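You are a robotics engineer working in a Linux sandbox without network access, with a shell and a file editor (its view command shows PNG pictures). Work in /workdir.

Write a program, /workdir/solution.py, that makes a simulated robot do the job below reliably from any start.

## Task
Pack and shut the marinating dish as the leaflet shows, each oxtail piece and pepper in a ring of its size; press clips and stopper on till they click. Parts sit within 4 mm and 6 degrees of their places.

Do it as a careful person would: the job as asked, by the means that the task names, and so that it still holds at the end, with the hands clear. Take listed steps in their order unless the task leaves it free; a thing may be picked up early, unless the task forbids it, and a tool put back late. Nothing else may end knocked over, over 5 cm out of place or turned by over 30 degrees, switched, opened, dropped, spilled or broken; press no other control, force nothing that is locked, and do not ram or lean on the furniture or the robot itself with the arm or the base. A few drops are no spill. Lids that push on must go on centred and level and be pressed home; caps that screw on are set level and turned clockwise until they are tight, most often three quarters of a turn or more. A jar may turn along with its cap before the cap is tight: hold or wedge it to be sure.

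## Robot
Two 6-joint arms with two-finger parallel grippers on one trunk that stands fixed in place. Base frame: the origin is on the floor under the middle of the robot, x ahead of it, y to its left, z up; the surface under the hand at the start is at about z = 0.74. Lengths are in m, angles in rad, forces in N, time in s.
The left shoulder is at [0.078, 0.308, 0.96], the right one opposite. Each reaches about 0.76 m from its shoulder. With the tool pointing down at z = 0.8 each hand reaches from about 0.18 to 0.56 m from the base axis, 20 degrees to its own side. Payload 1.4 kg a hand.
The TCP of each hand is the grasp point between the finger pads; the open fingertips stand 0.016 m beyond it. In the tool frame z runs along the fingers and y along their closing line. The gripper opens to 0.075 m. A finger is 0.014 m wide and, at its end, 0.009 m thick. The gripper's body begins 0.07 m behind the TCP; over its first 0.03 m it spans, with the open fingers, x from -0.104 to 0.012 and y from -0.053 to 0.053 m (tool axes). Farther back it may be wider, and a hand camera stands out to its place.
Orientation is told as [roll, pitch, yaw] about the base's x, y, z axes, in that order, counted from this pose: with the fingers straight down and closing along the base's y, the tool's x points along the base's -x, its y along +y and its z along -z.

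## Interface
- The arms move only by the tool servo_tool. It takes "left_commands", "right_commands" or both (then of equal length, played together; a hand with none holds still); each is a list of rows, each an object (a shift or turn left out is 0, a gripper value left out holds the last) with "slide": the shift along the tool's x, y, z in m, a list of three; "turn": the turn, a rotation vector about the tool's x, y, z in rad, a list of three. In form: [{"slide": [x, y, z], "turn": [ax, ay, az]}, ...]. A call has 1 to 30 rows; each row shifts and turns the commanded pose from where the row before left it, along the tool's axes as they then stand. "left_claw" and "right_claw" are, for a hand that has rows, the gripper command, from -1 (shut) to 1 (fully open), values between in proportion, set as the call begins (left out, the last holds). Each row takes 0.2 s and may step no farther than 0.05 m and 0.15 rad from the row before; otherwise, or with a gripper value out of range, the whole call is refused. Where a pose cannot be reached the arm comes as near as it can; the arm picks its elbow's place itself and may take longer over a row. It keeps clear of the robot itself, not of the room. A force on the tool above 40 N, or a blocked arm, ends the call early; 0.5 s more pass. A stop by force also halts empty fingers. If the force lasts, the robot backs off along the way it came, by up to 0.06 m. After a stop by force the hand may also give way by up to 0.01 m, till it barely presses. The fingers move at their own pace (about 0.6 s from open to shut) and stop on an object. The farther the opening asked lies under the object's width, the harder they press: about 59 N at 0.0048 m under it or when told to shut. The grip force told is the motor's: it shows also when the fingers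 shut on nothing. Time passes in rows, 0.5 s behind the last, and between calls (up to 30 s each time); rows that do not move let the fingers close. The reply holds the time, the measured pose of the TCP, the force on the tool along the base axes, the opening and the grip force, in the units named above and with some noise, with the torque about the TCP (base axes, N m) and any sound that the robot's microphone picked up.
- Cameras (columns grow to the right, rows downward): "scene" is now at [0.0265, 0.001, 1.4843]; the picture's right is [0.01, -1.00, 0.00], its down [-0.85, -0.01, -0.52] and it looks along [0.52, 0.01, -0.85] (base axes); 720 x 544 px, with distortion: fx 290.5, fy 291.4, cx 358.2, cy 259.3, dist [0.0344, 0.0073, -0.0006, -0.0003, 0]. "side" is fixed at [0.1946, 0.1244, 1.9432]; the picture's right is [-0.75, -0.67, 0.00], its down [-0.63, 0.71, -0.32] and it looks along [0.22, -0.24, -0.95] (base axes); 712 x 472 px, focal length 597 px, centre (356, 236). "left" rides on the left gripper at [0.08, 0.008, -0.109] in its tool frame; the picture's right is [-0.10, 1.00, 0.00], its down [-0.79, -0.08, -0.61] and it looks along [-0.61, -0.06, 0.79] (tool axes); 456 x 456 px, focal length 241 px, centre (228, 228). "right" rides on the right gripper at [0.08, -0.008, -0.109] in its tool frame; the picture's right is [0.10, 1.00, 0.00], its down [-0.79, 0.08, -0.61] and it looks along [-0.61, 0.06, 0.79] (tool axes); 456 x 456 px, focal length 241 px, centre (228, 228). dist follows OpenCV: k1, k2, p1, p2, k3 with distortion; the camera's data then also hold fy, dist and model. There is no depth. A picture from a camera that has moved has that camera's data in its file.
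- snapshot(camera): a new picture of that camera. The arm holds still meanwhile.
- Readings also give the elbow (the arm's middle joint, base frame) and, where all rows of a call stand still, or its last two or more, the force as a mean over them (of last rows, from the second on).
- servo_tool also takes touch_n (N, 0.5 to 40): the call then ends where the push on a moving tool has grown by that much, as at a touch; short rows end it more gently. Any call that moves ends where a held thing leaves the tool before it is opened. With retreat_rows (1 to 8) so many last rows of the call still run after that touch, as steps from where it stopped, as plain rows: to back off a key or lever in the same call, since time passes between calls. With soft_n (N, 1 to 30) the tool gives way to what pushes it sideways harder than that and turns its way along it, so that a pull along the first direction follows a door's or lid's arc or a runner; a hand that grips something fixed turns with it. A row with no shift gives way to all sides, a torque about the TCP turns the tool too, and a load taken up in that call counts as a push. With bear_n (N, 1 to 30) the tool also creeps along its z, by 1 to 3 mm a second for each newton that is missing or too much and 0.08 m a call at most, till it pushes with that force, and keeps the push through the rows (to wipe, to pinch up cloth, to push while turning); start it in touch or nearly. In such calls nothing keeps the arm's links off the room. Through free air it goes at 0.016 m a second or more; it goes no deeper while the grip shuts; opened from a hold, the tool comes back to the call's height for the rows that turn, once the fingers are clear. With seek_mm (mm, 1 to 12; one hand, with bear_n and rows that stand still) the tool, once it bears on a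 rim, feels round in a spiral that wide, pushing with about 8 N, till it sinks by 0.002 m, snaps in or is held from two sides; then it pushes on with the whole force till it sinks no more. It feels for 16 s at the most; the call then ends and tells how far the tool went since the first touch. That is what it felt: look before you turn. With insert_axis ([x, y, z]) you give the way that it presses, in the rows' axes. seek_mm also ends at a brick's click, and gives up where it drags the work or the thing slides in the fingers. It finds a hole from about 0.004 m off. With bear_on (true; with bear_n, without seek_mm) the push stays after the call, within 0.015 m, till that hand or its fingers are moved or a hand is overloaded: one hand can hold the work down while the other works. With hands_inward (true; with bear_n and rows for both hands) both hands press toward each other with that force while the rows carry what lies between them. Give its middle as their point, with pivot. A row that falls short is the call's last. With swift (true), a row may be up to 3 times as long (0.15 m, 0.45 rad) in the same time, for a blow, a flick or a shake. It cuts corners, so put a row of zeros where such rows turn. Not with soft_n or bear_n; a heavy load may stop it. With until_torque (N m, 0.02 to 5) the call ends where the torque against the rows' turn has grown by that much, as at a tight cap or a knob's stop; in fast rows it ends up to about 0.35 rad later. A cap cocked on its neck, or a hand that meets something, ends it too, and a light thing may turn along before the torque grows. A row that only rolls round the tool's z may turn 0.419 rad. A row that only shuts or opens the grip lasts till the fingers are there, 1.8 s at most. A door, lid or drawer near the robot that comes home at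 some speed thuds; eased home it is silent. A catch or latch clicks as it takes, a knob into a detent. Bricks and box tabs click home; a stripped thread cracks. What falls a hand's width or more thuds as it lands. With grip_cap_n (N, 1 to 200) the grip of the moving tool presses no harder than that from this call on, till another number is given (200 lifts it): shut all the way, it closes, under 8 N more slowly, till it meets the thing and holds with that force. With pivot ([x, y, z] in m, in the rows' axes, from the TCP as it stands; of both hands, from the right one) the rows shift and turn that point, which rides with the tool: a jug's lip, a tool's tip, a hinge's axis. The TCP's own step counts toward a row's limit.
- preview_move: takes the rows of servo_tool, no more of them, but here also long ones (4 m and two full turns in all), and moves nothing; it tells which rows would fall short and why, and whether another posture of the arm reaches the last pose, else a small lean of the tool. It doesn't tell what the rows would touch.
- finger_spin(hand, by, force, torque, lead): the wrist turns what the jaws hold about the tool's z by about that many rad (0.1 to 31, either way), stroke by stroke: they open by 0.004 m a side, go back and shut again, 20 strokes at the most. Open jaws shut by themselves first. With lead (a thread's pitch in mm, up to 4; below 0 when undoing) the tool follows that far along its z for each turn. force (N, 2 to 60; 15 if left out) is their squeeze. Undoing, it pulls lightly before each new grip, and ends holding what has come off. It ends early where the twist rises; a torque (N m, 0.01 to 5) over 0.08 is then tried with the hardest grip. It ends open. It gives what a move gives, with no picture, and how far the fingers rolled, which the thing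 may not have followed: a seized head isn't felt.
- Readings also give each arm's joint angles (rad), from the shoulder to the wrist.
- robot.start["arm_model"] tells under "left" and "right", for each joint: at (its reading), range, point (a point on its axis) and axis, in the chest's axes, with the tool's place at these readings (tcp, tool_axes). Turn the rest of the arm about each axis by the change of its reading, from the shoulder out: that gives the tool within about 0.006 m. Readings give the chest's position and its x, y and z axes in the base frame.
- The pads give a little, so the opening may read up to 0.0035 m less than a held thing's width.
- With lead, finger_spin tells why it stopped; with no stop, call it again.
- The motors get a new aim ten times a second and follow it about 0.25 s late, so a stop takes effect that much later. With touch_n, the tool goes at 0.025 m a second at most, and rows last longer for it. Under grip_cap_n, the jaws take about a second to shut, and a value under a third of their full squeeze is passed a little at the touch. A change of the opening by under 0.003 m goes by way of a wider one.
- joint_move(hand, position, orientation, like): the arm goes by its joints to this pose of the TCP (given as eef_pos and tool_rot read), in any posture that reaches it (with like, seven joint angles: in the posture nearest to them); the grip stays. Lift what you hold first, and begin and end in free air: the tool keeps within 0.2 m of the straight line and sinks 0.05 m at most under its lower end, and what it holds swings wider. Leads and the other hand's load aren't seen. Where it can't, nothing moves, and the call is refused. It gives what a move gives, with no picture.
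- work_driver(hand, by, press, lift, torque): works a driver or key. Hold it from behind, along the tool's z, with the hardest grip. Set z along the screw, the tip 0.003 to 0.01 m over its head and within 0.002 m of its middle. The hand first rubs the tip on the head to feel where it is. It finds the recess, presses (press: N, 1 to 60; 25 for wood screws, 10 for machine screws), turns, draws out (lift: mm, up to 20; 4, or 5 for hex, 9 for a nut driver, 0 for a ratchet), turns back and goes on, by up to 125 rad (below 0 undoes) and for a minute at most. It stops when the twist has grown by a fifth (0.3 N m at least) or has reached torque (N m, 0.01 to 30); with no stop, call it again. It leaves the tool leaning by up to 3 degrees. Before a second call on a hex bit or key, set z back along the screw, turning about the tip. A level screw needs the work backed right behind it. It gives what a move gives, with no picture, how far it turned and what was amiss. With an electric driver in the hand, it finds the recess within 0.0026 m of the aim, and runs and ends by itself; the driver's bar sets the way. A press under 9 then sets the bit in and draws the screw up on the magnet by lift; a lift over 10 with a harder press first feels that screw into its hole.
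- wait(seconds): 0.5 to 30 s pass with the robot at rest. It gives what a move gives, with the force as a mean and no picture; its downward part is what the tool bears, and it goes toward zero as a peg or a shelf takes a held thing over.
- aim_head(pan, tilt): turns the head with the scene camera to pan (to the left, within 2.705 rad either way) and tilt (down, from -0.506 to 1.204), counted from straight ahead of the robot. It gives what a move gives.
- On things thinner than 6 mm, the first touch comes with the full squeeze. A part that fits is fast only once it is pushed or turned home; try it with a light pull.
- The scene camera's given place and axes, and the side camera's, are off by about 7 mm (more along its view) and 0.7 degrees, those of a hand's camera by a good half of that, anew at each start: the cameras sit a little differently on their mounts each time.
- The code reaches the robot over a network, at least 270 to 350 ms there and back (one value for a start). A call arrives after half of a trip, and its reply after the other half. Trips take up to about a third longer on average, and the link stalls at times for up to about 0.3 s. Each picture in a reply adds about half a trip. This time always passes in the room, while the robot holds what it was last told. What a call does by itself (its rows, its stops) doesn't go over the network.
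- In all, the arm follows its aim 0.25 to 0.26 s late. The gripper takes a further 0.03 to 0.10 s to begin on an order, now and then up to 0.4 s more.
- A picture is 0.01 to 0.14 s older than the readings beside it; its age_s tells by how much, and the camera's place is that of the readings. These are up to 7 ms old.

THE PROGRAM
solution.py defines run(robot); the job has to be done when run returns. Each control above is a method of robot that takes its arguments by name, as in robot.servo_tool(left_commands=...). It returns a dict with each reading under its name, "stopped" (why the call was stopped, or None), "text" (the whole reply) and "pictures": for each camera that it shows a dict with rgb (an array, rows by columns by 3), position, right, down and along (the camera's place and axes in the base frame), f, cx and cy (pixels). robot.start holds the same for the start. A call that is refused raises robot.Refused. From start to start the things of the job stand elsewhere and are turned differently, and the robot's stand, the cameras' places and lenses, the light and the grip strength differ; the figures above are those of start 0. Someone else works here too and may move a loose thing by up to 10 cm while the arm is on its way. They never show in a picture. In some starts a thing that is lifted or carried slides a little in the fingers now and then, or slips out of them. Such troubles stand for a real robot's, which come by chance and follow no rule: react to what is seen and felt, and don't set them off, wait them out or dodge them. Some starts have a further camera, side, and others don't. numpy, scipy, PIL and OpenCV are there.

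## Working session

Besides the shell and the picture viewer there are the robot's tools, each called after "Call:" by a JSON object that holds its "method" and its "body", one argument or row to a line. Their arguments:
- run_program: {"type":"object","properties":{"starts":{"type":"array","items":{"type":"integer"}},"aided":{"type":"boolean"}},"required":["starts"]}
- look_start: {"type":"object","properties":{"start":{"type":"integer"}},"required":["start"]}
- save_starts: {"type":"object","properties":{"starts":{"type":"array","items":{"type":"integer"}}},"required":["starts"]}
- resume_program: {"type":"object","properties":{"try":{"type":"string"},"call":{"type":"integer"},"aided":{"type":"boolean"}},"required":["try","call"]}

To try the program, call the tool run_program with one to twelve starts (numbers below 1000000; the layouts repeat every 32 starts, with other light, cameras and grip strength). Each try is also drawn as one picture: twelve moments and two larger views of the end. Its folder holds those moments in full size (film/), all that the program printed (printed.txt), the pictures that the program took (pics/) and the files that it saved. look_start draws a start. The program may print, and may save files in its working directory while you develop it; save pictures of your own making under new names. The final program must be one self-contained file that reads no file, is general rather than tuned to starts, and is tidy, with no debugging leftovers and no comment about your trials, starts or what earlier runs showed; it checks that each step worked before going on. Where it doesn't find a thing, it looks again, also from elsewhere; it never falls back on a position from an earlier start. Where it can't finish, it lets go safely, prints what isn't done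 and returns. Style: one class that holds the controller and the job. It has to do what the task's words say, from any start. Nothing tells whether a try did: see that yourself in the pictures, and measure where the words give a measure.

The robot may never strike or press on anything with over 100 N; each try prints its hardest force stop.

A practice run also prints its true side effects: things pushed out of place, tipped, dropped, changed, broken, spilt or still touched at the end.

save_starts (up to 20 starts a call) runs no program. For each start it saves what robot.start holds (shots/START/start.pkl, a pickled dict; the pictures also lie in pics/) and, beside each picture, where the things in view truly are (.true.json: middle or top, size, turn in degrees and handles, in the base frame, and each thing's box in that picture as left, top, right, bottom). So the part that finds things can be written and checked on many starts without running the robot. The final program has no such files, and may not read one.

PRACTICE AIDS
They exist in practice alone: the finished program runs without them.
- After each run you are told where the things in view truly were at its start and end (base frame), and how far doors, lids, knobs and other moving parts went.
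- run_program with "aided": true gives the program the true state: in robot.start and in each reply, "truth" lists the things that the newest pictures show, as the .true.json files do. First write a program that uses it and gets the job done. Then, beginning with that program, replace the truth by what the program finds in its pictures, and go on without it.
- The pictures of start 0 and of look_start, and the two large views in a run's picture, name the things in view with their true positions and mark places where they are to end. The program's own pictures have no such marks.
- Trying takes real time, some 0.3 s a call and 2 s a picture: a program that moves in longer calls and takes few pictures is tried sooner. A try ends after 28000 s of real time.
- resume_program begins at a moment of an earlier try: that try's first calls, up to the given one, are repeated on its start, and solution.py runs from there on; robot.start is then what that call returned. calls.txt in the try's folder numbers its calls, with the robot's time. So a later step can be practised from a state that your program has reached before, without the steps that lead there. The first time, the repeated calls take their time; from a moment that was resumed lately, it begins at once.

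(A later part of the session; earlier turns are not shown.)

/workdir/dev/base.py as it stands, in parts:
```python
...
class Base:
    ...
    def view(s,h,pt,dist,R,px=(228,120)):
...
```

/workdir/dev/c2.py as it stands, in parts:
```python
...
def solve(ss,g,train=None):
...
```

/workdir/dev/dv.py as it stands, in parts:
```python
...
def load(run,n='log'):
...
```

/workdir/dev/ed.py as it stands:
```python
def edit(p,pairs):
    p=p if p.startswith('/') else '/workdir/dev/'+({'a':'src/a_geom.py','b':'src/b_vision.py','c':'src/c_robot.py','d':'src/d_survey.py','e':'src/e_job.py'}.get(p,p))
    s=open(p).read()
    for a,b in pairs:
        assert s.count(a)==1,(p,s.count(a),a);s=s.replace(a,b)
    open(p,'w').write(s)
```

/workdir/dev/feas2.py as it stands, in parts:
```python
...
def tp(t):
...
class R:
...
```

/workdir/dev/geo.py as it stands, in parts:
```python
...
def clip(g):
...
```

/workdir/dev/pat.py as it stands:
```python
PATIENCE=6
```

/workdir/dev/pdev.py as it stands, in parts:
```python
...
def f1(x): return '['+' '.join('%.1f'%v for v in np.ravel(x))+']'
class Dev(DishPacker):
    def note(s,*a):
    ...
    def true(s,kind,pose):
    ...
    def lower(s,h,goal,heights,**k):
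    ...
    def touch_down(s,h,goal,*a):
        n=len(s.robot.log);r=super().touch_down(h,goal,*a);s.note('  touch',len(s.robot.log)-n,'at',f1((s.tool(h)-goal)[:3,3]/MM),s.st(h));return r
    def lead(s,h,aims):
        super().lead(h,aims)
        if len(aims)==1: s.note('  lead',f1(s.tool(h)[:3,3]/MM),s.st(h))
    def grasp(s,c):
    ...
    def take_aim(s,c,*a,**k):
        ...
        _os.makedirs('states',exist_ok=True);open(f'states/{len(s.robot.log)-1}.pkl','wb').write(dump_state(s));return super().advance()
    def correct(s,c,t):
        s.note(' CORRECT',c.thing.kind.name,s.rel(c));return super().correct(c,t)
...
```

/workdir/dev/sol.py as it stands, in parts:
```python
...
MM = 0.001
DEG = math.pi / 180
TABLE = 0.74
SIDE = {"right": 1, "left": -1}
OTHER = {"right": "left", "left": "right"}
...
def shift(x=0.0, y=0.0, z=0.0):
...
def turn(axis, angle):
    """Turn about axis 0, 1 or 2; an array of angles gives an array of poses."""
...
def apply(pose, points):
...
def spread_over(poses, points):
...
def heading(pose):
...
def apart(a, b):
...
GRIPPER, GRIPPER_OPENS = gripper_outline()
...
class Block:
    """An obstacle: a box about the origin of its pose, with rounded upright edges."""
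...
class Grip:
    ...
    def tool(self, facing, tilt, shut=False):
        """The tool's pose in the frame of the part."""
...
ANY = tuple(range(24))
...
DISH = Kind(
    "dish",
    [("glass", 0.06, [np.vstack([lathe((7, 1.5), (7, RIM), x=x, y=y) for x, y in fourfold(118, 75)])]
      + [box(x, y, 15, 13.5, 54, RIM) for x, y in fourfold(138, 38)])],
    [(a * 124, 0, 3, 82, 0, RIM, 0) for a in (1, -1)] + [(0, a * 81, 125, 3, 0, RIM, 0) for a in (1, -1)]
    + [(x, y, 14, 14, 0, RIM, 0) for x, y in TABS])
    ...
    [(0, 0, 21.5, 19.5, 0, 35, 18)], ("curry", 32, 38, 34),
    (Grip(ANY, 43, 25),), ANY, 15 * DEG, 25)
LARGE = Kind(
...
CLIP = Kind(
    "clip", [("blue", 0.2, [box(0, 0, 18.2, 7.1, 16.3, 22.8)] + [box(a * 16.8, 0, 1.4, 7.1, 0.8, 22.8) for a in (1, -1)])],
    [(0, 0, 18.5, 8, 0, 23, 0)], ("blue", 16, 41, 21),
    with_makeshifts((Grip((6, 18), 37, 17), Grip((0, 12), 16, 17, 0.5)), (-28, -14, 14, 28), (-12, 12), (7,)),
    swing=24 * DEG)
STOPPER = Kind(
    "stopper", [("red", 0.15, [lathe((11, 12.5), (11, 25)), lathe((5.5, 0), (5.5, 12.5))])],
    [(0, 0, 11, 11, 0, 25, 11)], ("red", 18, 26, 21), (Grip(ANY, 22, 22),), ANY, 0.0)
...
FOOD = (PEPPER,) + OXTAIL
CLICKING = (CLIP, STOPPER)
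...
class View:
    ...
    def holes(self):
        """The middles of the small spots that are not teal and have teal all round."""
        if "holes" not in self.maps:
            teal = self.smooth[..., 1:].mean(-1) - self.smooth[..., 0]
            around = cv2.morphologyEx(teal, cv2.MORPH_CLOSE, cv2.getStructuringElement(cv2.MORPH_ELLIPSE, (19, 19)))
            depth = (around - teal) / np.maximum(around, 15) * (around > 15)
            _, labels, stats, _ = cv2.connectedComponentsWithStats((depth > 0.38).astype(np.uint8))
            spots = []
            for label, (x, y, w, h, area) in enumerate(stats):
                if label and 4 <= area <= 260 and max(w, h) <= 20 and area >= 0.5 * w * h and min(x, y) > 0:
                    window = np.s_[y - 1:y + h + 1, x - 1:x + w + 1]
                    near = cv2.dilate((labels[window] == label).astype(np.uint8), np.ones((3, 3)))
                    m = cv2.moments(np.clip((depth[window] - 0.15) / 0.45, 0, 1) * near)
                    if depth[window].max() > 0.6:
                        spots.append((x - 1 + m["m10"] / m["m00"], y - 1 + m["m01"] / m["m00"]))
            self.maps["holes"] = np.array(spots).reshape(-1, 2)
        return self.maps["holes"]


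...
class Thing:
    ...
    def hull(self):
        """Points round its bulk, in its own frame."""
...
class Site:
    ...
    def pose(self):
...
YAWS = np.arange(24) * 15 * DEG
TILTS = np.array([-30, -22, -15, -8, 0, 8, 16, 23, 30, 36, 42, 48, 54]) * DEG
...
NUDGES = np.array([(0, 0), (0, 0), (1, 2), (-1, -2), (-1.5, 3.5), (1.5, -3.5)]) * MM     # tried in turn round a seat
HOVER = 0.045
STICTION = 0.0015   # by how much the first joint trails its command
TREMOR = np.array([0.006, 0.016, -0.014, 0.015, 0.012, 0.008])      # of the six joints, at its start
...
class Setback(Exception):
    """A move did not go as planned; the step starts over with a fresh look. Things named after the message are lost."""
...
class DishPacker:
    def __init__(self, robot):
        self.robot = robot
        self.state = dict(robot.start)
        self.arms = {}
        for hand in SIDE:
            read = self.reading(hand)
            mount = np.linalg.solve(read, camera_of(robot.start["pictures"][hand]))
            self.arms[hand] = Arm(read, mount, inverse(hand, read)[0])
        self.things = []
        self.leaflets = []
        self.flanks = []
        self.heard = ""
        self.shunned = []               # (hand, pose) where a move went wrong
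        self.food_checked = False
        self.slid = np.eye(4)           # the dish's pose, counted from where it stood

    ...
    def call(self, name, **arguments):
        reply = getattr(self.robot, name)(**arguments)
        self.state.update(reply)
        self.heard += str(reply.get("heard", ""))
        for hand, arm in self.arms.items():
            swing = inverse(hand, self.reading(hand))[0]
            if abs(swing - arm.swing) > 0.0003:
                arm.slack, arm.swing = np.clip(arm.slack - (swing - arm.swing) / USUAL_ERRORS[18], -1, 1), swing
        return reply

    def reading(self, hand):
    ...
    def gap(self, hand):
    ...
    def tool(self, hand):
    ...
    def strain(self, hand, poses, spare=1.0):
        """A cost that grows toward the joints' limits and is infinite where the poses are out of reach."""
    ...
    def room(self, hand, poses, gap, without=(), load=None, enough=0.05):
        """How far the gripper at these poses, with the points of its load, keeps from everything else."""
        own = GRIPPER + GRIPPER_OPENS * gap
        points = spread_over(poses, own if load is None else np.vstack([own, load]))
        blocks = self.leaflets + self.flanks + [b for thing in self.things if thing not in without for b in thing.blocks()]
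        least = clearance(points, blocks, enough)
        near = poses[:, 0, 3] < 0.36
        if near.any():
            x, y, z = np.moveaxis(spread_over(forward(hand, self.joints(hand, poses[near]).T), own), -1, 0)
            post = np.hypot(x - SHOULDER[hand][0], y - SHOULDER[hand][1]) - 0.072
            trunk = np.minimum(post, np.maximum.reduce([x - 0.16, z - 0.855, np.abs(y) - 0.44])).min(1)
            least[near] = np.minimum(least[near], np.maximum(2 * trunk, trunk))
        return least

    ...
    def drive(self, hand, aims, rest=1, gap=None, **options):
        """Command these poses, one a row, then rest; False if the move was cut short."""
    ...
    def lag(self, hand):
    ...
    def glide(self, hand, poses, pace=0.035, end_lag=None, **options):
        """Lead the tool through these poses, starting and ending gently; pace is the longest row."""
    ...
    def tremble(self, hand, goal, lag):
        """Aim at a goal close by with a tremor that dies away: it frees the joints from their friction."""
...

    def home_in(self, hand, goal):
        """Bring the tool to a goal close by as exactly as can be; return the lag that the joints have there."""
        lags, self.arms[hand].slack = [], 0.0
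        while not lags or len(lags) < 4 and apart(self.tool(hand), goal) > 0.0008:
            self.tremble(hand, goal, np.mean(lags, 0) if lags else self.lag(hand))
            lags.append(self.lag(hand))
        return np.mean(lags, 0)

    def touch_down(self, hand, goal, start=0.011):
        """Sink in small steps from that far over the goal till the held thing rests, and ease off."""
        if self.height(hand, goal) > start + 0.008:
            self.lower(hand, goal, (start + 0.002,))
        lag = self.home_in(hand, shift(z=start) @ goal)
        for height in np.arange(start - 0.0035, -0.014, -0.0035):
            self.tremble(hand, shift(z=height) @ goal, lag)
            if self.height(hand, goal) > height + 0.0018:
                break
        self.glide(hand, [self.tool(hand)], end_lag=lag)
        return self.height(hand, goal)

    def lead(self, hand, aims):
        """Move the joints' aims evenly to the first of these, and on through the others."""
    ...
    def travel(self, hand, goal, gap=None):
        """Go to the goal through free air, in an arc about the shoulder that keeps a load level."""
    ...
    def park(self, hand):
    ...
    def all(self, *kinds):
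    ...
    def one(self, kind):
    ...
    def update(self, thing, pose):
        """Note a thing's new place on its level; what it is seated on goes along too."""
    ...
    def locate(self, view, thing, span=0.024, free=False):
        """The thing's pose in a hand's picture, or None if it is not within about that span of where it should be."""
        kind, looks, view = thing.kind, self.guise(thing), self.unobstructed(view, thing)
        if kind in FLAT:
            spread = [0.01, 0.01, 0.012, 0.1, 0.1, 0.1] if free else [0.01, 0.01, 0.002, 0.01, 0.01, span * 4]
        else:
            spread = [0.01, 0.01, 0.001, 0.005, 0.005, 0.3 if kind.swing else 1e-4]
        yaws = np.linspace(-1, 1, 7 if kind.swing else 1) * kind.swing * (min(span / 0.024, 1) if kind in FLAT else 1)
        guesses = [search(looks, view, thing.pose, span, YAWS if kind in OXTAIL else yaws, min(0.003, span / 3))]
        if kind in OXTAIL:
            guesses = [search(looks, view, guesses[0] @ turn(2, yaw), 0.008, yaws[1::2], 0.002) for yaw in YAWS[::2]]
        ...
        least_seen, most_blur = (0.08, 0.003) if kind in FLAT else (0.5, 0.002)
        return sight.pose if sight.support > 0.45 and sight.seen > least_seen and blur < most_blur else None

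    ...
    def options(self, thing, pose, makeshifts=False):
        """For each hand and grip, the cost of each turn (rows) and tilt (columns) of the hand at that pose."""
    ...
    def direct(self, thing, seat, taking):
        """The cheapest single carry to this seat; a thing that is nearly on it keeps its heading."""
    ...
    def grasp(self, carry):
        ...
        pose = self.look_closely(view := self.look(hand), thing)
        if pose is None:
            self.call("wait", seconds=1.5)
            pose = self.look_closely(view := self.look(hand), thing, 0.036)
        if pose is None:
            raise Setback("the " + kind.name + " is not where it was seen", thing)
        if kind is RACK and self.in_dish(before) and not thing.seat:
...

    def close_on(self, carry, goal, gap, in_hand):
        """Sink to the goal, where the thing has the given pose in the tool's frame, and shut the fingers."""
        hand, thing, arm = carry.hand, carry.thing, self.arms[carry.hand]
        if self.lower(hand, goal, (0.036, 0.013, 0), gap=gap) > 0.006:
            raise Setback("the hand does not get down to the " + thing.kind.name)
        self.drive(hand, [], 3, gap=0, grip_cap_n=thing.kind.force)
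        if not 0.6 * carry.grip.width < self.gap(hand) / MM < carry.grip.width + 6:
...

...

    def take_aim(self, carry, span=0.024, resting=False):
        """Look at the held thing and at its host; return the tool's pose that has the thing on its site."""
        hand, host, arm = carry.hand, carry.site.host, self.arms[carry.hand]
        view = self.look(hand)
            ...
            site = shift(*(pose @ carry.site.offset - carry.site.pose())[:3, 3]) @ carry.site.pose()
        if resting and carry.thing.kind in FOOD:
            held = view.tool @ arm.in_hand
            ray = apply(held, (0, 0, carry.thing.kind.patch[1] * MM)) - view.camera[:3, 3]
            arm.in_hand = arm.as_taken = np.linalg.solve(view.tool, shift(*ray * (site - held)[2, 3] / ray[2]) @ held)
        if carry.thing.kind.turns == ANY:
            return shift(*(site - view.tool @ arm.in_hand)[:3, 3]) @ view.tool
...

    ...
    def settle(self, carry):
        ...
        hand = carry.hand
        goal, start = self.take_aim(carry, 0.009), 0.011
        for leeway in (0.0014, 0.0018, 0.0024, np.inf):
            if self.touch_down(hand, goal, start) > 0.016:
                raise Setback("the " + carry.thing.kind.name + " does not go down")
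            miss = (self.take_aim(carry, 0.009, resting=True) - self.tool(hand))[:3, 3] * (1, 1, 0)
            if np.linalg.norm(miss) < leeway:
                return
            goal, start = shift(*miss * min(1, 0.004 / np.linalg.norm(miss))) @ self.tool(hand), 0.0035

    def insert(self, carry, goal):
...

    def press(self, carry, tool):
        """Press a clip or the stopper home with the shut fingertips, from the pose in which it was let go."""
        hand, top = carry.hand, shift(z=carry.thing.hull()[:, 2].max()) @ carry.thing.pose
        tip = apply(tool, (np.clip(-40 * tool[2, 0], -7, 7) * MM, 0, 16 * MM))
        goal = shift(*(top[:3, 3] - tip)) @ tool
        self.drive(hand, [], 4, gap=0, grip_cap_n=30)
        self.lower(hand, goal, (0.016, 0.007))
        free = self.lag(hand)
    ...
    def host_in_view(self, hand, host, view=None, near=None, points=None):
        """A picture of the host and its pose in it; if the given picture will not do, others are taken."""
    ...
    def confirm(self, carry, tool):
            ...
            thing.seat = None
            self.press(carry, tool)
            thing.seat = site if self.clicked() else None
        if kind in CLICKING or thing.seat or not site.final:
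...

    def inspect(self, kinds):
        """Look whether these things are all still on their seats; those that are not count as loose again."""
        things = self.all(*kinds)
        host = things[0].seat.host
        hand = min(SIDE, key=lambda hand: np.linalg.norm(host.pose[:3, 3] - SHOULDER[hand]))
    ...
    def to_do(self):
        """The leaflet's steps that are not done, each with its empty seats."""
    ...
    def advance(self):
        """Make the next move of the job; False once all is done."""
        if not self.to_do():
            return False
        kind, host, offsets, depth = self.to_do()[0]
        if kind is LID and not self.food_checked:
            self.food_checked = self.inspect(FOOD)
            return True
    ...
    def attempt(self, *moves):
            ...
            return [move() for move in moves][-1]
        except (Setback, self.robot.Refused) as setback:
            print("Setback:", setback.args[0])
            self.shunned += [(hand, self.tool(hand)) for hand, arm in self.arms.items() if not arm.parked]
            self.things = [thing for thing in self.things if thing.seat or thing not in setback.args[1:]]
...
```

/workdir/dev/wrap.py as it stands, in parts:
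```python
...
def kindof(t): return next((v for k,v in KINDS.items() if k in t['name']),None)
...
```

View /workdir/dev/img/m.png

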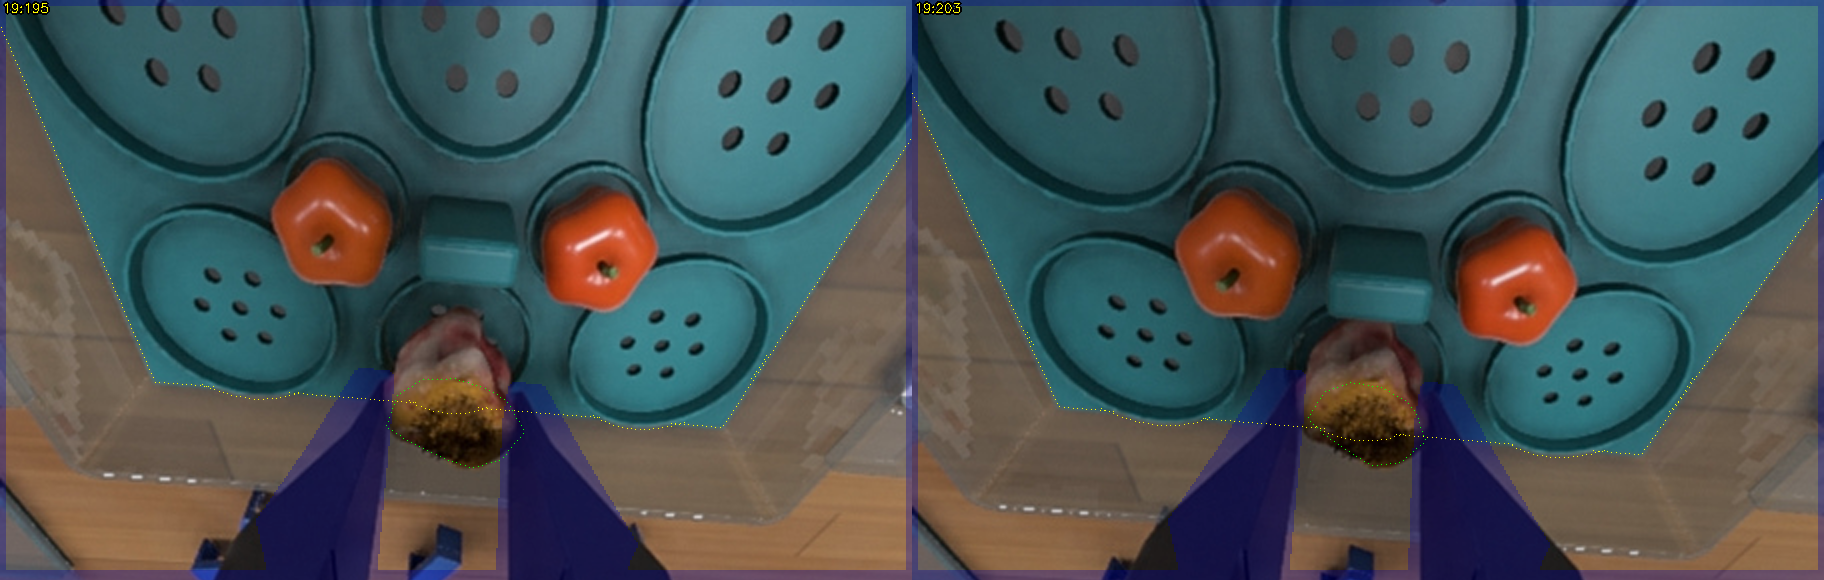

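```bash
cd /workdir/dev; grep -h " touch " ../runs/028*/notes.txt | awk '{print $8}' | tr -d ']' | tr '\n' ' '; ls ../runs/*/prev.pkl; cat > t3.py <<'EOF'
from dv import *
import re
D=pickle.load(open(glob.glob('/workdir/runs/*/prev.pkl')[-1],'rb'));print(D[0][1][:500])
own=GRIPPER+GRIPPER_OPENS*.075
X=[];Y=[]
for P,t in D:
    m=[int(a) for a in re.findall(r"row (\d+)[^\n]{0,40}?would meet the robot's body",t)]
    other=[int(a) for a in re.findall(r"row (\d+)",t)]
    k=min(m)-2 if m else None
    if other and (not m or min(other)<min(m)): n=min(other)-2;k=None
    else: n=len(P) if k is None else k
    for i in range(max(0,n)): X.append(P[i]);Y.append(0)
    if k is not None and k>0: X.append(P[k]);Y.append(1)
X=np.array(X);Y=np.array(Y);print(len(X),Y.sum())
pts=spread_over(X,own);x,y,z=np.moveaxis(pts,-1,0)
def model(X0,Z0,R,r=0):
    post=np.hypot(x-.06,y+.3)-R
    a,b=x-X0+r,z-Z0+r
    tr=np.hypot(np.maximum(a,0),np.maximum(b,0))+np.minimum(np.maximum(a,b),0)-r
    return np.minimum(post,np.maximum(tr,np.abs(y)-.44)).min(1)
for p in [(.16,.855,.072),(.165,.865,.072),(.17,.875,.072),(.17,.885,.072),(.175,.885,.072),(.17,.885,.072,.02),(.175,.89,.072,.03)]:
    d=model(*p);print(p,'hit pct',np.percentile(d[Y==1],[5,25,50,75,95,100])*1e3,'free<0',(d[Y==0]<0).sum(),'hit>0',(d[Y==1]>0).sum())
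d=model(.16,.855,.072)
body=GRIPPER[:,2]<-.06
for i in np.flatnonzero(Y==1)[::6]:
    tr=np.maximum(x[i]-.16,z[i]-.855);j=tr.argmin();print('%.1f'%(d[i]*1e3),pts[i,j],own[j]*1e3,end=' || ' if i%2 else '\n')
EOF
python t3.py | cut -c1-200
```

```text
6.7 0.3 -1.3 -0.1 0.2 -0.8 0.2 0.1 14.4 -11.0 0.2 0.2 -0.8 -0.9 0.3 -0.8 -0.2 0.9 0.8 0.2 0.1 1.1 0.3 -0.1 -0.6 -0.9 -0.4 0.7 0.0 -0.4 0.8 4.5 3.2 -2.6 1.5 0.0 -0.6 1.7 1.0 -1.0 -0.0 -0.9 -0.2 2.1 -1.7 0.4 0.6 0.5 -1.3 0.8 11.3 -2.2 -0.4 -0.6 -1.6 0.6 0.1 -2.4 -2.8 0.6 1.4 -2.4 -0.2 0.1 0.6 -0.4 0.5 1.6 -0.6 2.0 -1.5 0.0 -2.5 0.1 -0.2 ../runs/012_start21/prev.pkl
../runs/016_start0/prev.pkl
right hand would fall short: row 18, 19, 20, 21, 22, 23, 24, 25, 26, 27 (row 18: the arm would meet the robot's body; short by 0.005 m and 0.0 rad; no clear posture reaches the last pose from here)
5130 301
(0.16, 0.855, 0.072) hit pct [-21.348  -8.24   -3.48    0.055   4.86    8.333] free<0 286 hit>0 78
(0.165, 0.865, 0.072) hit pct [-22.462 -13.216  -9.025  -5.372   0.254   3.771] free<0 672 hit>0 16
(0.17, 0.875, 0.072) hit pct [-25.258 -19.    -14.108 -10.663  -4.109   3.771] free<0 1058 hit>0 1
(0.17, 0.885, 0.072) hit pct [-32.394 -21.483 -15.847 -11.936  -4.746   3.771] free<0 1235 hit>0 1
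(0.175, 0.885, 0.072) hit pct [-32.506 -24.148 -19.82  -15.766  -8.424   1.036] free<0 1429 hit>0 1
(0.17, 0.885, 0.072, 0.02) hit pct [-32.394 -21.483 -15.847 -11.569  -4.746   3.771] free<0 1152 hit>0 1
(0.175, 0.89, 0.072, 0.03) hit pct [-36.587 -25.724 -20.273 -15.96   -8.595   1.036] free<0 1348 hit>0 1
-2.7 [ 0.166 -0.31   0.863] [-7.  37.5 16. ]
-4.1 [ 0.156 -0.409  0.839] [ 12.   57.5 -32.5] || -2.1 [ 0.158 -0.042  0.814] [-104.    57.5  -32.5] || -40.6 [ 0.176 -0.27   0.854] [  7.  -37.5  16. ]
-8.5 [ 0.152 -0.106  0.844] [ 12.   57.5 -32.5] || 0.8 [0.161 0.011 0.841] [ 12.  -57.5 -41.5] || 0.5 [0.16  0.057 0.855] [-65.333  57.5   -32.5  ] || 2.0 [ 0.16  -0.089  0.857] [ 12. -53. -62.] || -4
-13.7 [ 0.172 -0.213  0.854] [ 7.  37.5 16. ]
0.6 [0.161 0.065 0.788] [-104.    57.5  -41.5]
-1.7 [ 0.158 -0.025  0.775] [  7. -47.  16.]
-24.0 [ 0.136 -0.332  0.827] [  98.   22. -132.] || -4.8 [ 0.155 -0.09   0.85 ] [  8.   55.5 -13. ] || 1.9 [ 0.161 -0.276  0.857] [ 12. -53. -62.] || -9.0 [ 0.151 -0.202  0.797] [-104.   53. -100.]
-3.5 [0.154 0.028 0.852] [ 7. 47. 16.]
-9.4 [ 0.151 -0.239  0.819] [  98.  -22. -132.] || -8.5 [ 0.152 -0.05   0.826] [ 12. -53. -62.] || -9.9 [0.15  0.068 0.828] [-104.   53. -100.]
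8.3 [ 0.168 -0.035  0.832] [-104.    57.5  -41.5]
2.4 [0.162 0.011 0.811] [-104.    57.5  -32.5]
1.0 [ 0.098 -0.444  0.856] [ 82.  22. -92.]
1.8 [ 0.162 -0.175  0.799] [ 12.   57.5 -32.5]
-7.6 [ 0.152 -0.424  0.799] [ 12.  -57.5 -32.5] || 0.2 [ 0.16  -0.376  0.779] [-104.   -57.5  -41.5] || 0.6 [ 0.119 -0.475  0.824] [  7.  -37.5  16. ] || 5.9 [ 0.137 -0.46   0.858] [ 82.  22. -92.] ||
-13.8 [ 0.146 -0.042  0.839] [ 100.   22. -108.]
-10.4 [ 0.147 -0.097  0.845] [ 100.   22. -108.] || -9.3 [ 0.151 -0.043  0.839] [  12.   53. -100.]
-4.7 [ 0.127 -0.135  0.85 ] [ 82. -22. -92.] || -1.5 [ 0.158 -0.007  0.85 ] [  8.  -55.5 -13. ] || 0.1 [ 0.157 -0.17   0.855] [-54.   55.5 -13. ] || -21.3 [ 0.106 -0.392  0.863] [ -7.  -37.5  16. ]
5.9 [ 0.166 -0.231  0.827] [-104.   53.  -62.]
8.2 [ 0.168 -0.27   0.834] [ 12.  -57.5 -32.5] || 0.7 [ 0.161 -0.422  0.796] [-104.   -57.5  -41.5] || -12.4 [ 0.149 -0.3    0.845] [ 12.   57.5 -32.5]
-3.9 [ 0.15  -0.456  0.826] [ 7. 47. 16.] || -3.0 [ 0.157 -0.345  0.845] [ 12.  -57.5 -32.5]
0.3 [ 0.16  -0.191  0.799] [ 12.  -57.5 -32.5]
-5.8 [ 0.124 -0.451  0.823] [ 82.      7.333 -92.   ]
-22.7 [ 0.22  -0.372  0.915] [ 12. -53. -62.] || -3.2 [ 0.157 -0.34   0.849] [  12.  -53. -100.] || -0.7 [ 0.158 -0.467  0.804] [-54.  -55.5 -13. ] || 1.9 [ 0.162 -0.091  0.817] [-104.    57.5  -32.5]
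-10.0 [ 0.167 -0.2    0.854] [ 7.  37.5 16. ] || 
```

```bash
cd /workdir/dev; cat > e3.py <<'EOF'
from ed import edit
edit('b',[("area >= 0.5 * w * h and min(x, y) > 0:","area >= 0.5 * w * h and inside:"),
("""                if label and 4 <= area""","""                inside = min(x, y) > 0 and x + w < depth.shape[1] and y + h < depth.shape[0]
                if label and 4 <= area""")])
edit('c',[("np.minimum(least[near], np.maximum(2 * trunk, trunk))","np.minimum(least[near], np.interp(trunk, *TRUNK_ROOM))"),
("HOVER = 0.045\n","TRUNK_ROOM = np.array([(-100, -10, 8, 25), (-90, 0, 3, 50)]) * MM    # its outline is known to about a centimetre\nHOVER = 0.045\n")])
EOF
python e3.py; python build.py; cat > feas3.py <<'EOF'
import sys
A=sys.argv[1:];sys.argv=sys.argv[:1]
exec(open('feas2.py').read().split('for n in map')[0])
n=int(A[0]);xy=np.array(A[1:3],float)
st=pickle.load(open(f'/workdir/shots/{n}/start.pkl','rb'));T={}
for f in glob.glob(f'/workdir/shots/{n}/pics/*.true.json'):
    j=json.load(open(f));j=j if isinstance(j,list) else j.get('things',j)
    for t in j: T[t['name'],tuple(t['centre'])]=t
s=P(R(st));s.things=[Thing(kindof(t),tp(t)) for t in T.values() if kindof(t) in (DISH,CLIP,STOPPER)]
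D=s.one(DISH).pose;print(D[:3,3])
s.leaflets=[Block(shift(D[0,3]+.25,D[1,3],TABLE)@turn(1,31*DEG)@shift(0.05,0,0.15),np.array([0.05,0.21,0.15]))]
th=min(s.things,key=lambda t:np.linalg.norm(t.pose[:2,3]-xy));print(th.pose[:3,3],heading(th.pose)/DEG)
for t in s.things: print(t.kind.name,t.pose[:2,3],end=';')
out=[]
for hand in SIDE:
  for g in th.kind.grips:
    for f in g.turns:
      for tl in TILTS:
        p=th.pose@g.tool(YAWS[f],tl);a=float(s.strain(hand,p));b=float(s.strain(hand,shift(z=.045)@p,.6));r=s.room(hand,p[None],(g.width+g.spare)*MM,[th],enough=.02)[0]
        if np.isfinite(a): out.append((r*1e3,hand,g.width,g.skew/DEG,g.roll/DEG,g.beyond,f*15,tl/DEG,a,b))
print()
for o in sorted(out,reverse=True)[:8]: print(*[x if isinstance(x,str) else round(x,1) for x in o])
EOF
python feas3.py 7 .67 -.21; python feas3.py 12 .17 -.146
```

```text
[ 0.4   -0.228  0.74 ]
[ 0.671 -0.213  0.74 ] 80.0
dish [ 0.4   -0.228];clip [ 0.671 -0.213];clip [ 0.613 -0.126];clip [ 0.573 -0.387];clip [ 0.526 -0.071];stopper [ 0.554 -0.206];
-16.9 right 37 0.0 12.0 0 270 54.0 0.0 0.0
-17.6 right 37 14.0 -12.0 0 270 54.0 0.0 0.0
-17.6 right 37 0.0 12.0 0 270 48.0 0.0 0.0
-17.9 right 37 14.0 0.0 0 270 54.0 0.0 0.0
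-18.2 right 37 0.0 12.0 0 270 42.0 0.0 0.0
-18.2 right 37 14.0 -12.0 0 270 48.0 0.0 0.0
-18.6 right 37 14.0 0.0 0 270 48.0 0.0 0.0
-18.7 right 37 0.0 12.0 0 270 36.0 0.1 0.1
[ 0.305 -0.25   0.74 ]
[ 0.172 -0.146  0.74 ] -108.00000000000001
dish [ 0.305 -0.25 ];clip [ 0.172 -0.146];clip [ 0.471 -0.446];clip [ 0.435 -0.282];clip [ 0.245 -0.432];stopper [ 0.45  -0.174];
-0.8 left 16 0.0 -12.0 0 0 54.0 0.0 0.0
-1.1 right 37 14.0 0.0 0 90 8.0 0.0 0.0
-1.5 left 16 0.0 -12.0 0 0 48.0 0.0 0.0
-1.7 right 37 28.0 0.0 7 90 0.0 0.0 0.0
-1.7 left 37 28.0 0.0 7 90 0.0 0.0 0.1
-2.0 right 37 28.0 -12.0 0 90 -8.0 0.0 0.0
-2.0 left 37 28.0 -12.0 0 90 -8.0 0.0 0.0
-2.3 right 37 28.0 -12.0 0 90 -15.0 0.0 0.0
```

```bash
cd /workdir/dev; python feas2.py 12; cat >> feas3.py <<'EOF'
if len(A)>3:
  for dx,dy in ((.042,0),(.03,-.03),(0,-.042),(.3,0)):
    s.update(s.one(DISH),shift(dx,dy)@D);o=s.options(th,th.pose,True)
    b=sorted((c.min(),h,g.width,round(g.skew/DEG),round(g.roll/DEG),g.beyond,np.unravel_index(c.argmin(),c.shape)) for (h,g),c in o.items())[:3]
    print(dx,dy,[(round(x[0],1),*x[1:6],int(x[6][0])*15,round(TILTS[x[6][1]]/DEG)) for x in b])
EOF
python feas3.py 12 .17 -.146 1 | tail -4
```

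```text
12 |r1/16 |r2/0 r2/0 |r4/8 l>5/0 r5/8 |r5/0 l5/0 r4/0 r3/-8 |r0/0 |r4/-8 r2/0 r2/0 FAIL clip [[0.17, -0.15]] |r2/0 34s
0.042 0 [(np.float64(7.7), 'left', 37, 14, -12, 0, 90, 0), (np.float64(inf), 'left', 16, -28, -12, 0, 0, -30), (np.float64(inf), 'left', 16, -28, 0, 0, 0, -30)]
0.03 -0.03 [(np.float64(7.7), 'left', 37, 14, -12, 0, 90, 0), (np.float64(inf), 'left', 16, -28, -12, 0, 0, -30), (np.float64(inf), 'left', 16, -28, 0, 0, 0, -30)]
0 -0.042 [(np.float64(inf), 'left', 16, -28, -12, 0, 0, -30), (np.float64(inf), 'left', 16, -28, 0, 0, 0, -30), (np.float64(inf), 'left', 16, -28, 0, 7, 0, -30)]
0.3 0 [(np.float64(2.7), 'right', 37, 0, 0, 0.0, 105, -8), (np.float64(2.9), 'right', 16, 0, 0, 0.0, 105, -8), (np.float64(3.0), 'left', 37, 0, 0, 0.0, 105, -8)]
```

View /workdir/shots/12/pics/000_scene.png

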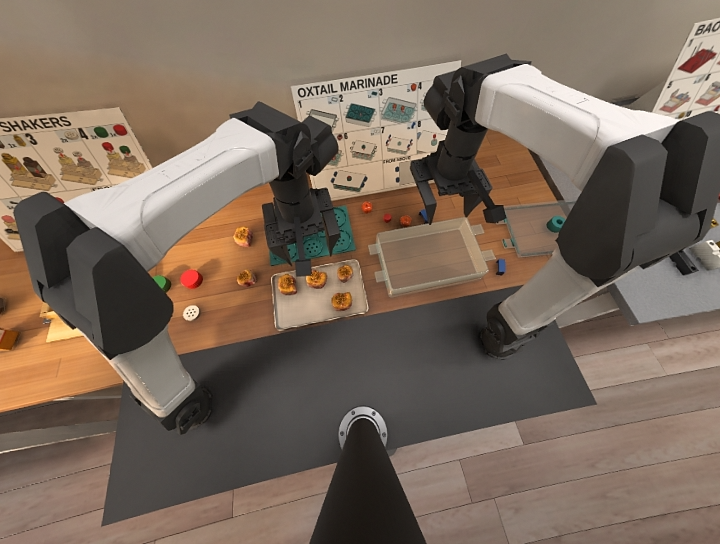

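```bash
cd /workdir/dev; cat > e4.py <<'EOF'
from ed import edit
edit('b',[("    (Grip(ANY, 43, 25),), ANY, 15 * DEG, 25)","    (Grip(ANY, 43, 25), Grip(ANY, 43, 25, 0.4, beyond=-3)), ANY, 15 * DEG, 25)")])
edit('c',[('''        self.heard = ""
''','''        self.heard = ""                 # since the last part was led to its catch
        self.latched = 0                # how many parts have clicked and not popped off again
'''),
('''        self.heard += str(reply.get("heard", ""))
''','''        heard = str(reply.get("heard", ""))
        self.heard, self.latched = self.heard + heard, self.latched + heard.count("snap") - heard.count("pop")
''')])
edit('d',[("        return sight.pose if sight.support > 0.45 and sight.seen","        return sight.pose if (sight.support > 0.45 or sight.holes > 9) and sight.seen")])
edit('e',[('''        if self.lower(hand, goal, (0.036, 0.013, 0), gap=gap) > 0.006:
            raise Setback("the hand does not get down to the " + thing.kind.name)
''','''        aim, height = goal, self.lower(hand, goal, (0.036, 0.013, 0), gap=gap)
        for _ in range(3):
            if height > 0.003 and (arm.aim - self.reading(hand))[2, 3] > -0.006:        # held up by friction alone
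                height = self.lower(hand, aim, (0,))
            elif height > 0.005:
                aim = self.sidestep(hand, aim, [thing])
                height = self.lower(hand, aim, (height + 0.008, height + 0.004, 0))
        if height > 0.006:
            raise Setback("the hand does not get down to the " + thing.kind.name)
'''),
('''    def close_on(self, carry''','''    def sidestep(self, hand, goal, without):
        """The goal, shifted a little to the side on which the hand has most room."""
        poses = np.array([shift(math.cos(yaw) * 0.0018, math.sin(yaw) * 0.0018) @ goal for yaw in YAWS])
        return poses[self.room(hand, poses, self.gap(hand), without).argmax()]

    def close_on(self, carry'''),
('''            if pose is None:
                raise Setback("the " + host.kind.name + " is not where it was seen")
            self.update(host, pose)
            site = shift(*(pose @ carry.site.offset - carry.site.pose())[:3, 3]) @ carry.site.pose()
''','''            if pose is not None and apart(pose @ carry.site.offset, site) < span + 0.002:
                self.update(host, pose)
                site = shift(*(pose @ carry.site.offset - carry.site.pose())[:3, 3]) @ carry.site.pose()
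            elif span > 0.01:           # from close by, a poor picture only leaves the last estimate as it is
                raise Setback("the " + host.kind.name + " is not where it was seen")
'''),
('''        goal, start = self.take_aim(carry, 0.009), 0.011
        for leeway in (0.0014, 0.0018, 0.0024, np.inf):
            if self.touch_down(hand, goal, start) > 0.016:
                raise Setback("the " + carry.thing.kind.name + " does not go down")
            miss = (self.take_aim(carry, 0.009, resting=True) - self.tool(hand))[:3, 3] * (1, 1, 0)
            if np.linalg.norm(miss) < leeway:
                return
            goal, start = shift(*miss * min(1, 0.004 / np.linalg.norm(miss))) @ self.tool(hand), 0.0035
''','''        goal, start, caught = self.take_aim(carry, 0.006), 0.011, 0
        for leeway in (0.0014, 0.0018, 0.0024, np.inf, np.inf):
            height = self.touch_down(hand, goal, start)
            if height > 0.0055:         # on the ring's wall, or the hand is on the dish's rim
                goal, start, caught = self.take_aim(carry, 0.004), height + 0.002, caught + 1
                for _ in range(min(caught, 2) if height > 0.0095 else 0):
                    goal = self.sidestep(hand, goal, [carry.thing])
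                continue
            miss = (self.take_aim(carry, 0.004, resting=True) - self.tool(hand))[:3, 3] * (1, 1, 0)
            if np.linalg.norm(miss) < leeway + 0.001 * caught:
                return
            goal, start = shift(*miss * min(1, 0.004 / np.linalg.norm(miss))) @ self.tool(hand), 0.0035
        raise Setback("the " + carry.thing.kind.name + " does not go down")
'''),
('''    def press(self, carry, tool):
        """Press a clip or the stopper home with the shut fingertips, from the pose in which it was let go."""
        hand, top = carry.hand, shift(z=carry.thing.hull()[:, 2].max()) @ carry.thing.pose
        tip = apply(tool, (np.clip(-40 * tool[2, 0], -7, 7) * MM, 0, 16 * MM))
        goal = shift(*(top[:3, 3] - tip)) @ tool
        self.drive(hand, [], 4, gap=0, grip_cap_n=30)
''','''    def press(self, hand, thing, tool):
        """Press a clip or the stopper home with the shut fingertips, the hand turned as in the given pose."""
        top = thing.pose[:3, 3] + (0, 0, thing.hull()[:, 2].max())
        goal = shift(*top - apply(tool, (np.clip(-40 * tool[2, 0], -7, 7) * MM, 0, 16 * MM))) @ tool
        self.heard = ""
        self.travel(hand, shift(z=0.03) @ goal)
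        self.drive(hand, [], 4, gap=0, grip_cap_n=30)
'''),
('''            self.press(carry, tool)
''','''            self.press(hand, thing, tool)
'''),
('''    def inspect(self, kinds):
        """Look whether these things are all still on their seats; those that are not count as loose again."""
        things = self.all(*kinds)
''','''    def on_lid(self):
        return [thing for thing in self.all(*CLICKING) if thing.seat]

    def press_again(self):
        """After a pop, press the parts on the lid in turn till the missing click comes, or else see which one is off."""
        for thing in self.on_lid():
            carry = self.direct(thing, thing.seat, self.options(thing, thing.pose))
            if self.latched < len(self.on_lid()) and np.isfinite(carry.cost):
                self.park(OTHER[carry.hand])
                self.host_in_view(carry.hand, thing.seat.host, near=thing.pose @ carry.grasp())
                self.press(carry.hand, thing, thing.pose @ carry.grasp())
        if self.latched < len(self.on_lid()):
            self.inspect(self.on_lid())
        self.latched = len(self.on_lid())

    def inspect(self, things):
        """Look whether these things are all still on their seats; those that are not count as loose again."""
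'''),
('''        if not self.to_do():
            return False
''','''        if self.latched < len(self.on_lid()):
            self.press_again()
        if not self.to_do():
            return False
'''),
("self.inspect(FOOD)","self.inspect(self.all(*FOOD))"),
('''        except (Setback, self.robot.Refused) as setback:
            print("Setback:", setback.args[0])
''','''        except (Setback, self.robot.Refused, ArithmeticError, ValueError, cv2.error) as setback:
            print("Setback:", *setback.args[:1])
'''),
])
edit('pdev.py',[("    def correct(s,c,t):","""    def press(s,h,t,tool):
        s.note(' PRESS',t.kind.name,s.latched);return super().press(h,t,tool)
    def sidestep(s,h,g,w):
        r=super().sidestep(h,g,w);s.note('  SIDESTEP',f1((r-g)[:3,3]/MM));return r
    def attempt(s,*moves):
        def wrapped(m):
            def f():
                try: return m()
                except Setback: raise
                except Exception:
                    import traceback;s.note('EXCEPTION',traceback.format_exc()[-900:]);raise
            return f
        return super().attempt(*map(wrapped,moves))
    def correct(s,c,t):""")])
EOF
python e4.py; python build.py; grep -n "beyond" src/*.py | cut -c1-150; sed -n '/^225 591/,/^335 866s  CONF/p' ../runs/028_start25/notes.txt | grep -E "PLAN|aim|touch|CORR|take" | cut -c1-170
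```

```text
src/a_geom.py:140:PINCH = 0.010       # how far beyond the TCP the pads hold a part
src/b_vision.py:35:    beyond: float = 0.0     # how far past the part's middle the fingers are
src/b_vision.py:41:        return turn(2, facing) @ shift(self.beyond * MM, 0, self.height * MM) @ askew @ turn(1, -tilt) @ DOWN @ shift(z=-PINCH)
src/b_vision.py:47:        replace(grip, cost=grip.cost + (abs(skew) + 1.3 * abs(roll) + 2 * beyond) / 4, skew=skew * DEG, roll=roll * DEG,
src/b_vision.py:48:                spare=8 + 0.45 * abs(skew) + 0.15 * abs(roll), beyond=beyond, plain=grip)
src/b_vision.py:49:        for grip in grips for skew in (0, *skews) for roll in (0, *rolls) for beyond in (0, *offsets)
src/b_vision.py:50:        if (skew or roll or beyond) and not (roll and beyond))
src/b_vision.py:112:    (Grip(ANY, 43, 25), Grip(ANY, 43, 25, 0.4, beyond=-3)), ANY, 15 * DEG, 25)
225 591s PLAN small oxtail [324.0 76.0 744.0] right seat [420.7 -205.9 753.0] cost 5.6 w43 face 255 tilt 16 spin 15   cpu 0.1
233 614s  take True gap 39.3
236 622s   aim: tool off [-15.6 2.6 -66.1 -0.1 -0.0 0.0] world [-2.4 2.7 67.9] TRUE[2.0 1.5 70.0 0.3] tilt 0 EST[3.5 1.3 68.1]
239 627s   aim: tool off [-4.1 -2.9 -14.9 -0.0 -0.0 0.0] world [0.2 -2.8 15.4] TRUE[-3.0 2.3 18.0 0.3] tilt 0 EST[-2.6 0.8 15.9]
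247 651s   touch 8 at [0.9 1.5 -2.8] F[0.6 -0.3 0.5] M[0.2 0.0] lag[3.0 1.7 2.2]
248 651s   aim: tool off [1.7 0.2 0.3 -0.1 0.0 -0.0] world [-1.5 0.2 -0.7] TRUE[0.0 -1.0 0.0 0.3] tilt 0 EST[0.7 1.4 -0.2]
253 665s   touch 5 at [0.9 -0.3 0.6] F[-0.9 -0.2 0.3] M[0.2 -0.3] lag[2.6 1.5 2.7]
254 665s   aim: tool off [0.0 1.6 0.5 -0.0 -0.0 0.1] world [0.1 1.6 -0.5] TRUE[0.6 -2.2 0.0 0.3] tilt 0 EST[1.5 -0.6 0.3]
258 674s  CORRECT small oxtail TRUE[0.6 -2.2 0.0 0.3] tilt 0 EST[-0.2 -2.3 0.0]
269 704s   touch 6 at [2.9 0.9 1.4] F[-0.3 -0.3 -0.2] M[0.1 0.1] lag[1.2 0.7 1.7]
273 712s  CORRECT small oxtail TRUE[0.6 -2.2 0.0 1.3] tilt 0 EST[-0.6 -2.6 0.0]
281 733s PLAN small oxtail [420.2 -207.7 753.0] right seat [417.6 -208.1 753.0] cost 17.4 w43 face 255 tilt 30 spin 15   cpu 0.1
283 740s  take False gap 51.1
283 740s PLAN small oxtail [422.4 -207.1 753.0] right seat [417.6 -208.1 753.0] cost 20.1 w43 face 240 tilt 36 spin 30   cpu 0.1
290 752s  take True gap 38.1
292 755s   aim: tool off [-1.8 -1.6 -9.6 -0.0 -0.0 0.0] world [-4.1 -1.5 8.9] TRUE[-0.0 4.9 11.0 -11.2] tilt 1 EST[1.0 4.3 9.8]
300 778s   touch 8 at [5.5 0.3 -2.4] F[-0.7 -0.4 -0.7] M[-0.2 -0.2] lag[2.5 1.6 2.9]
301 778s   aim: tool off [-3.1 1.5 3.9 0.0 -0.1 -0.0] world [4.9 1.5 -1.3] TRUE[-2.8 -5.2 0.0 -11.2] tilt 0 EST[-1.4 -4.9 -0.8]
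306 793s   touch 5 at [3.2 1.0 -0.2] F[0.7 0.7 0.1] M[-0.3 0.3] lag[3.2 2.7 3.8]
307 793s   aim: tool off [-1.5 0.8 2.9 -0.0 -0.1 0.0] world [3.0 0.8 -1.4] TRUE[-3.7 -4.6 0.0 -11.2] tilt 0 EST[-0.9 -2.9 -0.7]
314 814s   touch 7 at [3.4 1.4 0.1] F[-0.7 0.1 -0.7] M[-0.2 -0.1] lag[3.3 2.2 3.7]
315 814s   aim: tool off [-0.6 1.4 1.7 -0.0 -0.0 0.1] world [1.5 1.4 -1.0] TRUE[-3.3 -6.0 0.0 -10.2] tilt 0 EST[0.4 -1.9 -0.5]
319 823s  CORRECT small oxtail TRUE[-3.7 -4.6 0.0 -10.2] tilt 0 EST[-4.4 -5.4 0.0]
331 858s   touch 7 at [3.7 1.7 0.6] F[-0.8 -0.4 -0.5] M[0.3 -0.5] lag[2.2 1.6 3.2]
```

```bash
cd /workdir/dev; cat ../runs/028*/notes.txt | awk '/PLAN/{for(i=1;i<=NF;i++){if($i=="tilt")t=$(i+1); if($i=="right"||$i=="left")h=$i}; printf "\n%s %s t%s: ",$4,h,t} / touch /{printf "%s(%s %s %s ",$4,$6,$7,$8}' | grep "(" | cut -c1-200
```

```text
rack left t23: 8([0.1 -1.5 6.7] 7([-0.5 0.1 0.3] 
pepper right t0: 8([0.4 -1.1 -1.3] 5([0.4 0.7 -0.1] 5([0.8 -0.0 0.2] 
pepper right t0: 7([-0.2 -0.8 -0.8] 7([0.1 0.6 0.2] 7([0.7 0.3 0.1] 
small right t8: 3([0.1 0.1 14.4] 7([-0.1 -0.2 -11.0] 5([2.5 -0.3 0.2] 6([0.4 -0.1 0.2] 
small right t8: 7([0.3 0.9 -0.8] 
rack left t23: 8([-0.2 0.6 -0.9] 
pepper right t0: 6([-0.7 -0.0 0.3] 
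pepper right t0: 8([0.1 -0.5 -0.8] 5([1.0 -1.0 -0.2] 
small left t8: 7([0.8 -0.7 0.9] 9([-0.1 0.2 0.8] 
small right t16: 10([2.4 1.0 0.2] 
small left t8: 8([0.8 0.3 0.1] 
small left t8: 9([1.9 -2.5 1.1] 5([-0.4 -1.6 0.3] 5([0.7 -0.0 -0.1] 
small right t16: 10([3.4 1.4 -0.6] 4([1.1 1.0 -0.9] 7([0.5 0.4 -0.4] 
large right t0: 6([1.2 -0.6 0.7] 4([0.8 -1.0 0.0] 4([0.8 0.5 -0.4] 7([-1.3 -1.3 0.8] 
large left t-8: 8([-2.3 1.2 4.5] 6([-1.2 -0.1 3.2] 6([0.5 -1.5 -2.6] 
large left t-8: 7([1.8 0.8 1.5] 5([1.5 0.7 0.0] 8([0.8 0.3 -0.6] 
large left t0: 8([1.6 -1.3 1.7] 5([2.7 -1.3 1.0] 4([0.5 -0.6 -1.0] 7([0.2 0.6 -0.0] 
large left t42: 7([-0.7 -1.3 -0.9] 6([1.6 -0.5 -0.2] 5([0.0 -1.0 2.1] 6([0.2 -0.8 -1.7] 4([-0.3 -0.8 0.4] 7([0.0 -2.2 0.6] 7([0.5 -0.4 0.5] 
clip right t0: 9([1.3 -1.0 -1.3] 
clip right t-15: 10([0.4 0.5 0.8] 
rack left t30: 7([-0.3 -1.0 11.3] 
pepper right t0: 8([1.2 -0.0 -2.2] 4([0.8 -1.1 -0.4] 
pepper right t-15: 8([-0.3 -0.3 -0.6] 
small right t16: 8([1.0 0.5 -1.6] 5([1.9 0.2 0.6] 5([1.1 0.8 0.1] 
small left t0: 10([0.9 -1.0 -2.4] 
small right t16: 8([0.9 1.5 -2.8] 5([0.9 -0.3 0.6] 6([2.9 0.9 1.4] 
small right t36: 8([5.5 0.3 -2.4] 5([3.2 1.0 -0.2] 7([3.4 1.4 0.1] 7([3.7 1.7 0.6] 
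large right t0: 6([-0.2 0.9 -0.4] 
large left t0: 8([-1.7 -2.0 0.5] 
large right t0: 7([1.8 1.8 1.6] 6([0.0 0.9 -0.6] 
large left t0: 8([2.5 -1.2 2.0] 
large right t-8: 8([-0.1 -0.6 -1.5] 7([0.2 0.7 0.0] 
large right t-8: 7([0.4 1.1 -2.5] 4([0.6 2.0 0.1] 6([-0.0 0.9 -0.2] 
```

```bash
cd /workdir/dev; cat > e5.py <<'EOF'
from ed import edit
edit('c',[('''    def home_in(self, hand, goal):
        """Bring the tool to a goal close by as exactly as can be; return the lag that the joints have there."""
        lags, self.arms[hand].slack = [], 0.0
        while not lags or len(lags) < 4 and apart(self.tool(hand), goal) > 0.0008:
            self.tremble(hand, goal, np.mean(lags, 0) if lags else self.lag(hand))
            lags.append(self.lag(hand))
        return np.mean(lags, 0)
''','''    def home_in(self, hand, goal, lag, close=0.0008):
        """Bring the tool to a goal close by as exactly as can be; return the lag that the joints have there."""
        lags, self.arms[hand].slack = [], 0.0
        while not lags or len(lags) < 4 and apart(self.tool(hand), goal) > close:
            self.tremble(hand, goal, np.mean(lags, 0) if lags else lag)
            lags.append(self.lag(hand))
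        return np.mean(lags, 0)
'''),
('''till the held thing rests, and ease off."""''','''till the held thing rests; ease off, and return that height."""'''),
('''        lag = self.home_in(hand, shift(z=start) @ goal)
''','''        lag = self.home_in(hand, shift(z=start) @ goal, self.lag(hand), 0.0014)
'''),
('''        self.glide(hand, [self.tool(hand)], end_lag=lag)
        return self.height(hand, goal)

    def lead(''','''        height = self.height(hand, goal)
        self.home_in(hand, shift(z=height + CLEAR) @ goal, lag)
        return height

    def lead('''),
("HOVER = 0.045\n","HOVER = 0.045\nCLEAR = 0.001       # a thing is let go this far over its ground: in touch, it would be pushed aside\n"),
])
edit('e',[('''    def take_aim(self, carry, span=0.024, resting=False):
        """Look at the held thing and at its host; return the tool's pose that has the thing on its site."""''',
'''    def take_aim(self, carry, span=0.024, floor=None):
        """The tool's pose that has the held thing on its site, by sight; floor is the tool's z where it was felt to rest."""'''),
('''        if resting and carry.thing.kind in FOOD:''','''        if floor is not None and carry.thing.kind in FOOD:'''),
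('''            arm.in_hand = arm.as_taken = np.linalg.solve(view.tool, shift(*ray * (site - held)[2, 3] / ray[2]) @ held)
''','''            sunk = (site - held + view.tool)[2, 3] - floor
            arm.in_hand = arm.as_taken = np.linalg.solve(view.tool, shift(*ray * sunk / ray[2]) @ held)
'''),
('''        goal, start, caught = self.take_aim(carry, 0.006), 0.011, 0
        for leeway in (0.0014, 0.0018, 0.0024, np.inf, np.inf):
            height = self.touch_down(hand, goal, start)
            if height > 0.0055:         # on the ring's wall, or the hand is on the dish's rim
                goal, start, caught = self.take_aim(carry, 0.004), height + 0.002, caught + 1
                for _ in range(min(caught, 2) if height > 0.0095 else 0):
                    goal = self.sidestep(hand, goal, [carry.thing])
                continue
            miss = (self.take_aim(carry, 0.004, resting=True) - self.tool(hand))[:3, 3] * (1, 1, 0)
            if np.linalg.norm(miss) < leeway + 0.001 * caught:
                return
            goal, start = shift(*miss * min(1, 0.004 / np.linalg.norm(miss))) @ self.tool(hand), 0.0035
        raise Setback("the " + carry.thing.kind.name + " does not go down")
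''','''        goal, start, caught = self.take_aim(carry, 0.006), 0.011, 0
        while (height := self.touch_down(hand, goal, start)) > 0.0055:      # on the ring's wall, or the hand on the dish's rim
            goal, start, caught = self.take_aim(carry, 0.004), height + 0.002, caught + 1
            if caught > 3:
                raise Setback("the " + carry.thing.kind.name + " does not go down")
            for _ in range(min(caught, 2) if height > 0.0095 else 0):
                goal = self.sidestep(hand, goal, [carry.thing])
        floor = goal[2, 3] + height
        for leeway in (0.0013, 0.0017, 0.0022):
            miss = (self.take_aim(carry, 0.004, floor) - self.tool(hand))[:2, 3]
            if np.linalg.norm(miss) < leeway + 0.0007 * caught:
                return
            miss *= min(1, 0.004 / np.linalg.norm(miss))
            self.home_in(hand, shift(*miss, floor + CLEAR - self.tool(hand)[2, 3]) @ self.tool(hand), self.lag(hand))
'''),
])
edit('pdev.py',[("    def lead(s,h,aims):","""    def home_in(s,h,goal,*a):
        n=len(s.robot.log);r=super().home_in(h,goal,*a);s.note('   home',len(s.robot.log)-n,'at',f1((s.tool(h)-goal)[:3,3]/MM),s.st(h));return r
    def lead(s,h,aims):"""),
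("s.note('  touch',len(s.robot.log)-n,'at',","s.note('  touch',len(s.robot.log)-n,'h %.1f'%(r/MM),'at',")])
EOF
python e5.py; python build.py pat.py; python -c "import sol"
```

```text
(no output)
```

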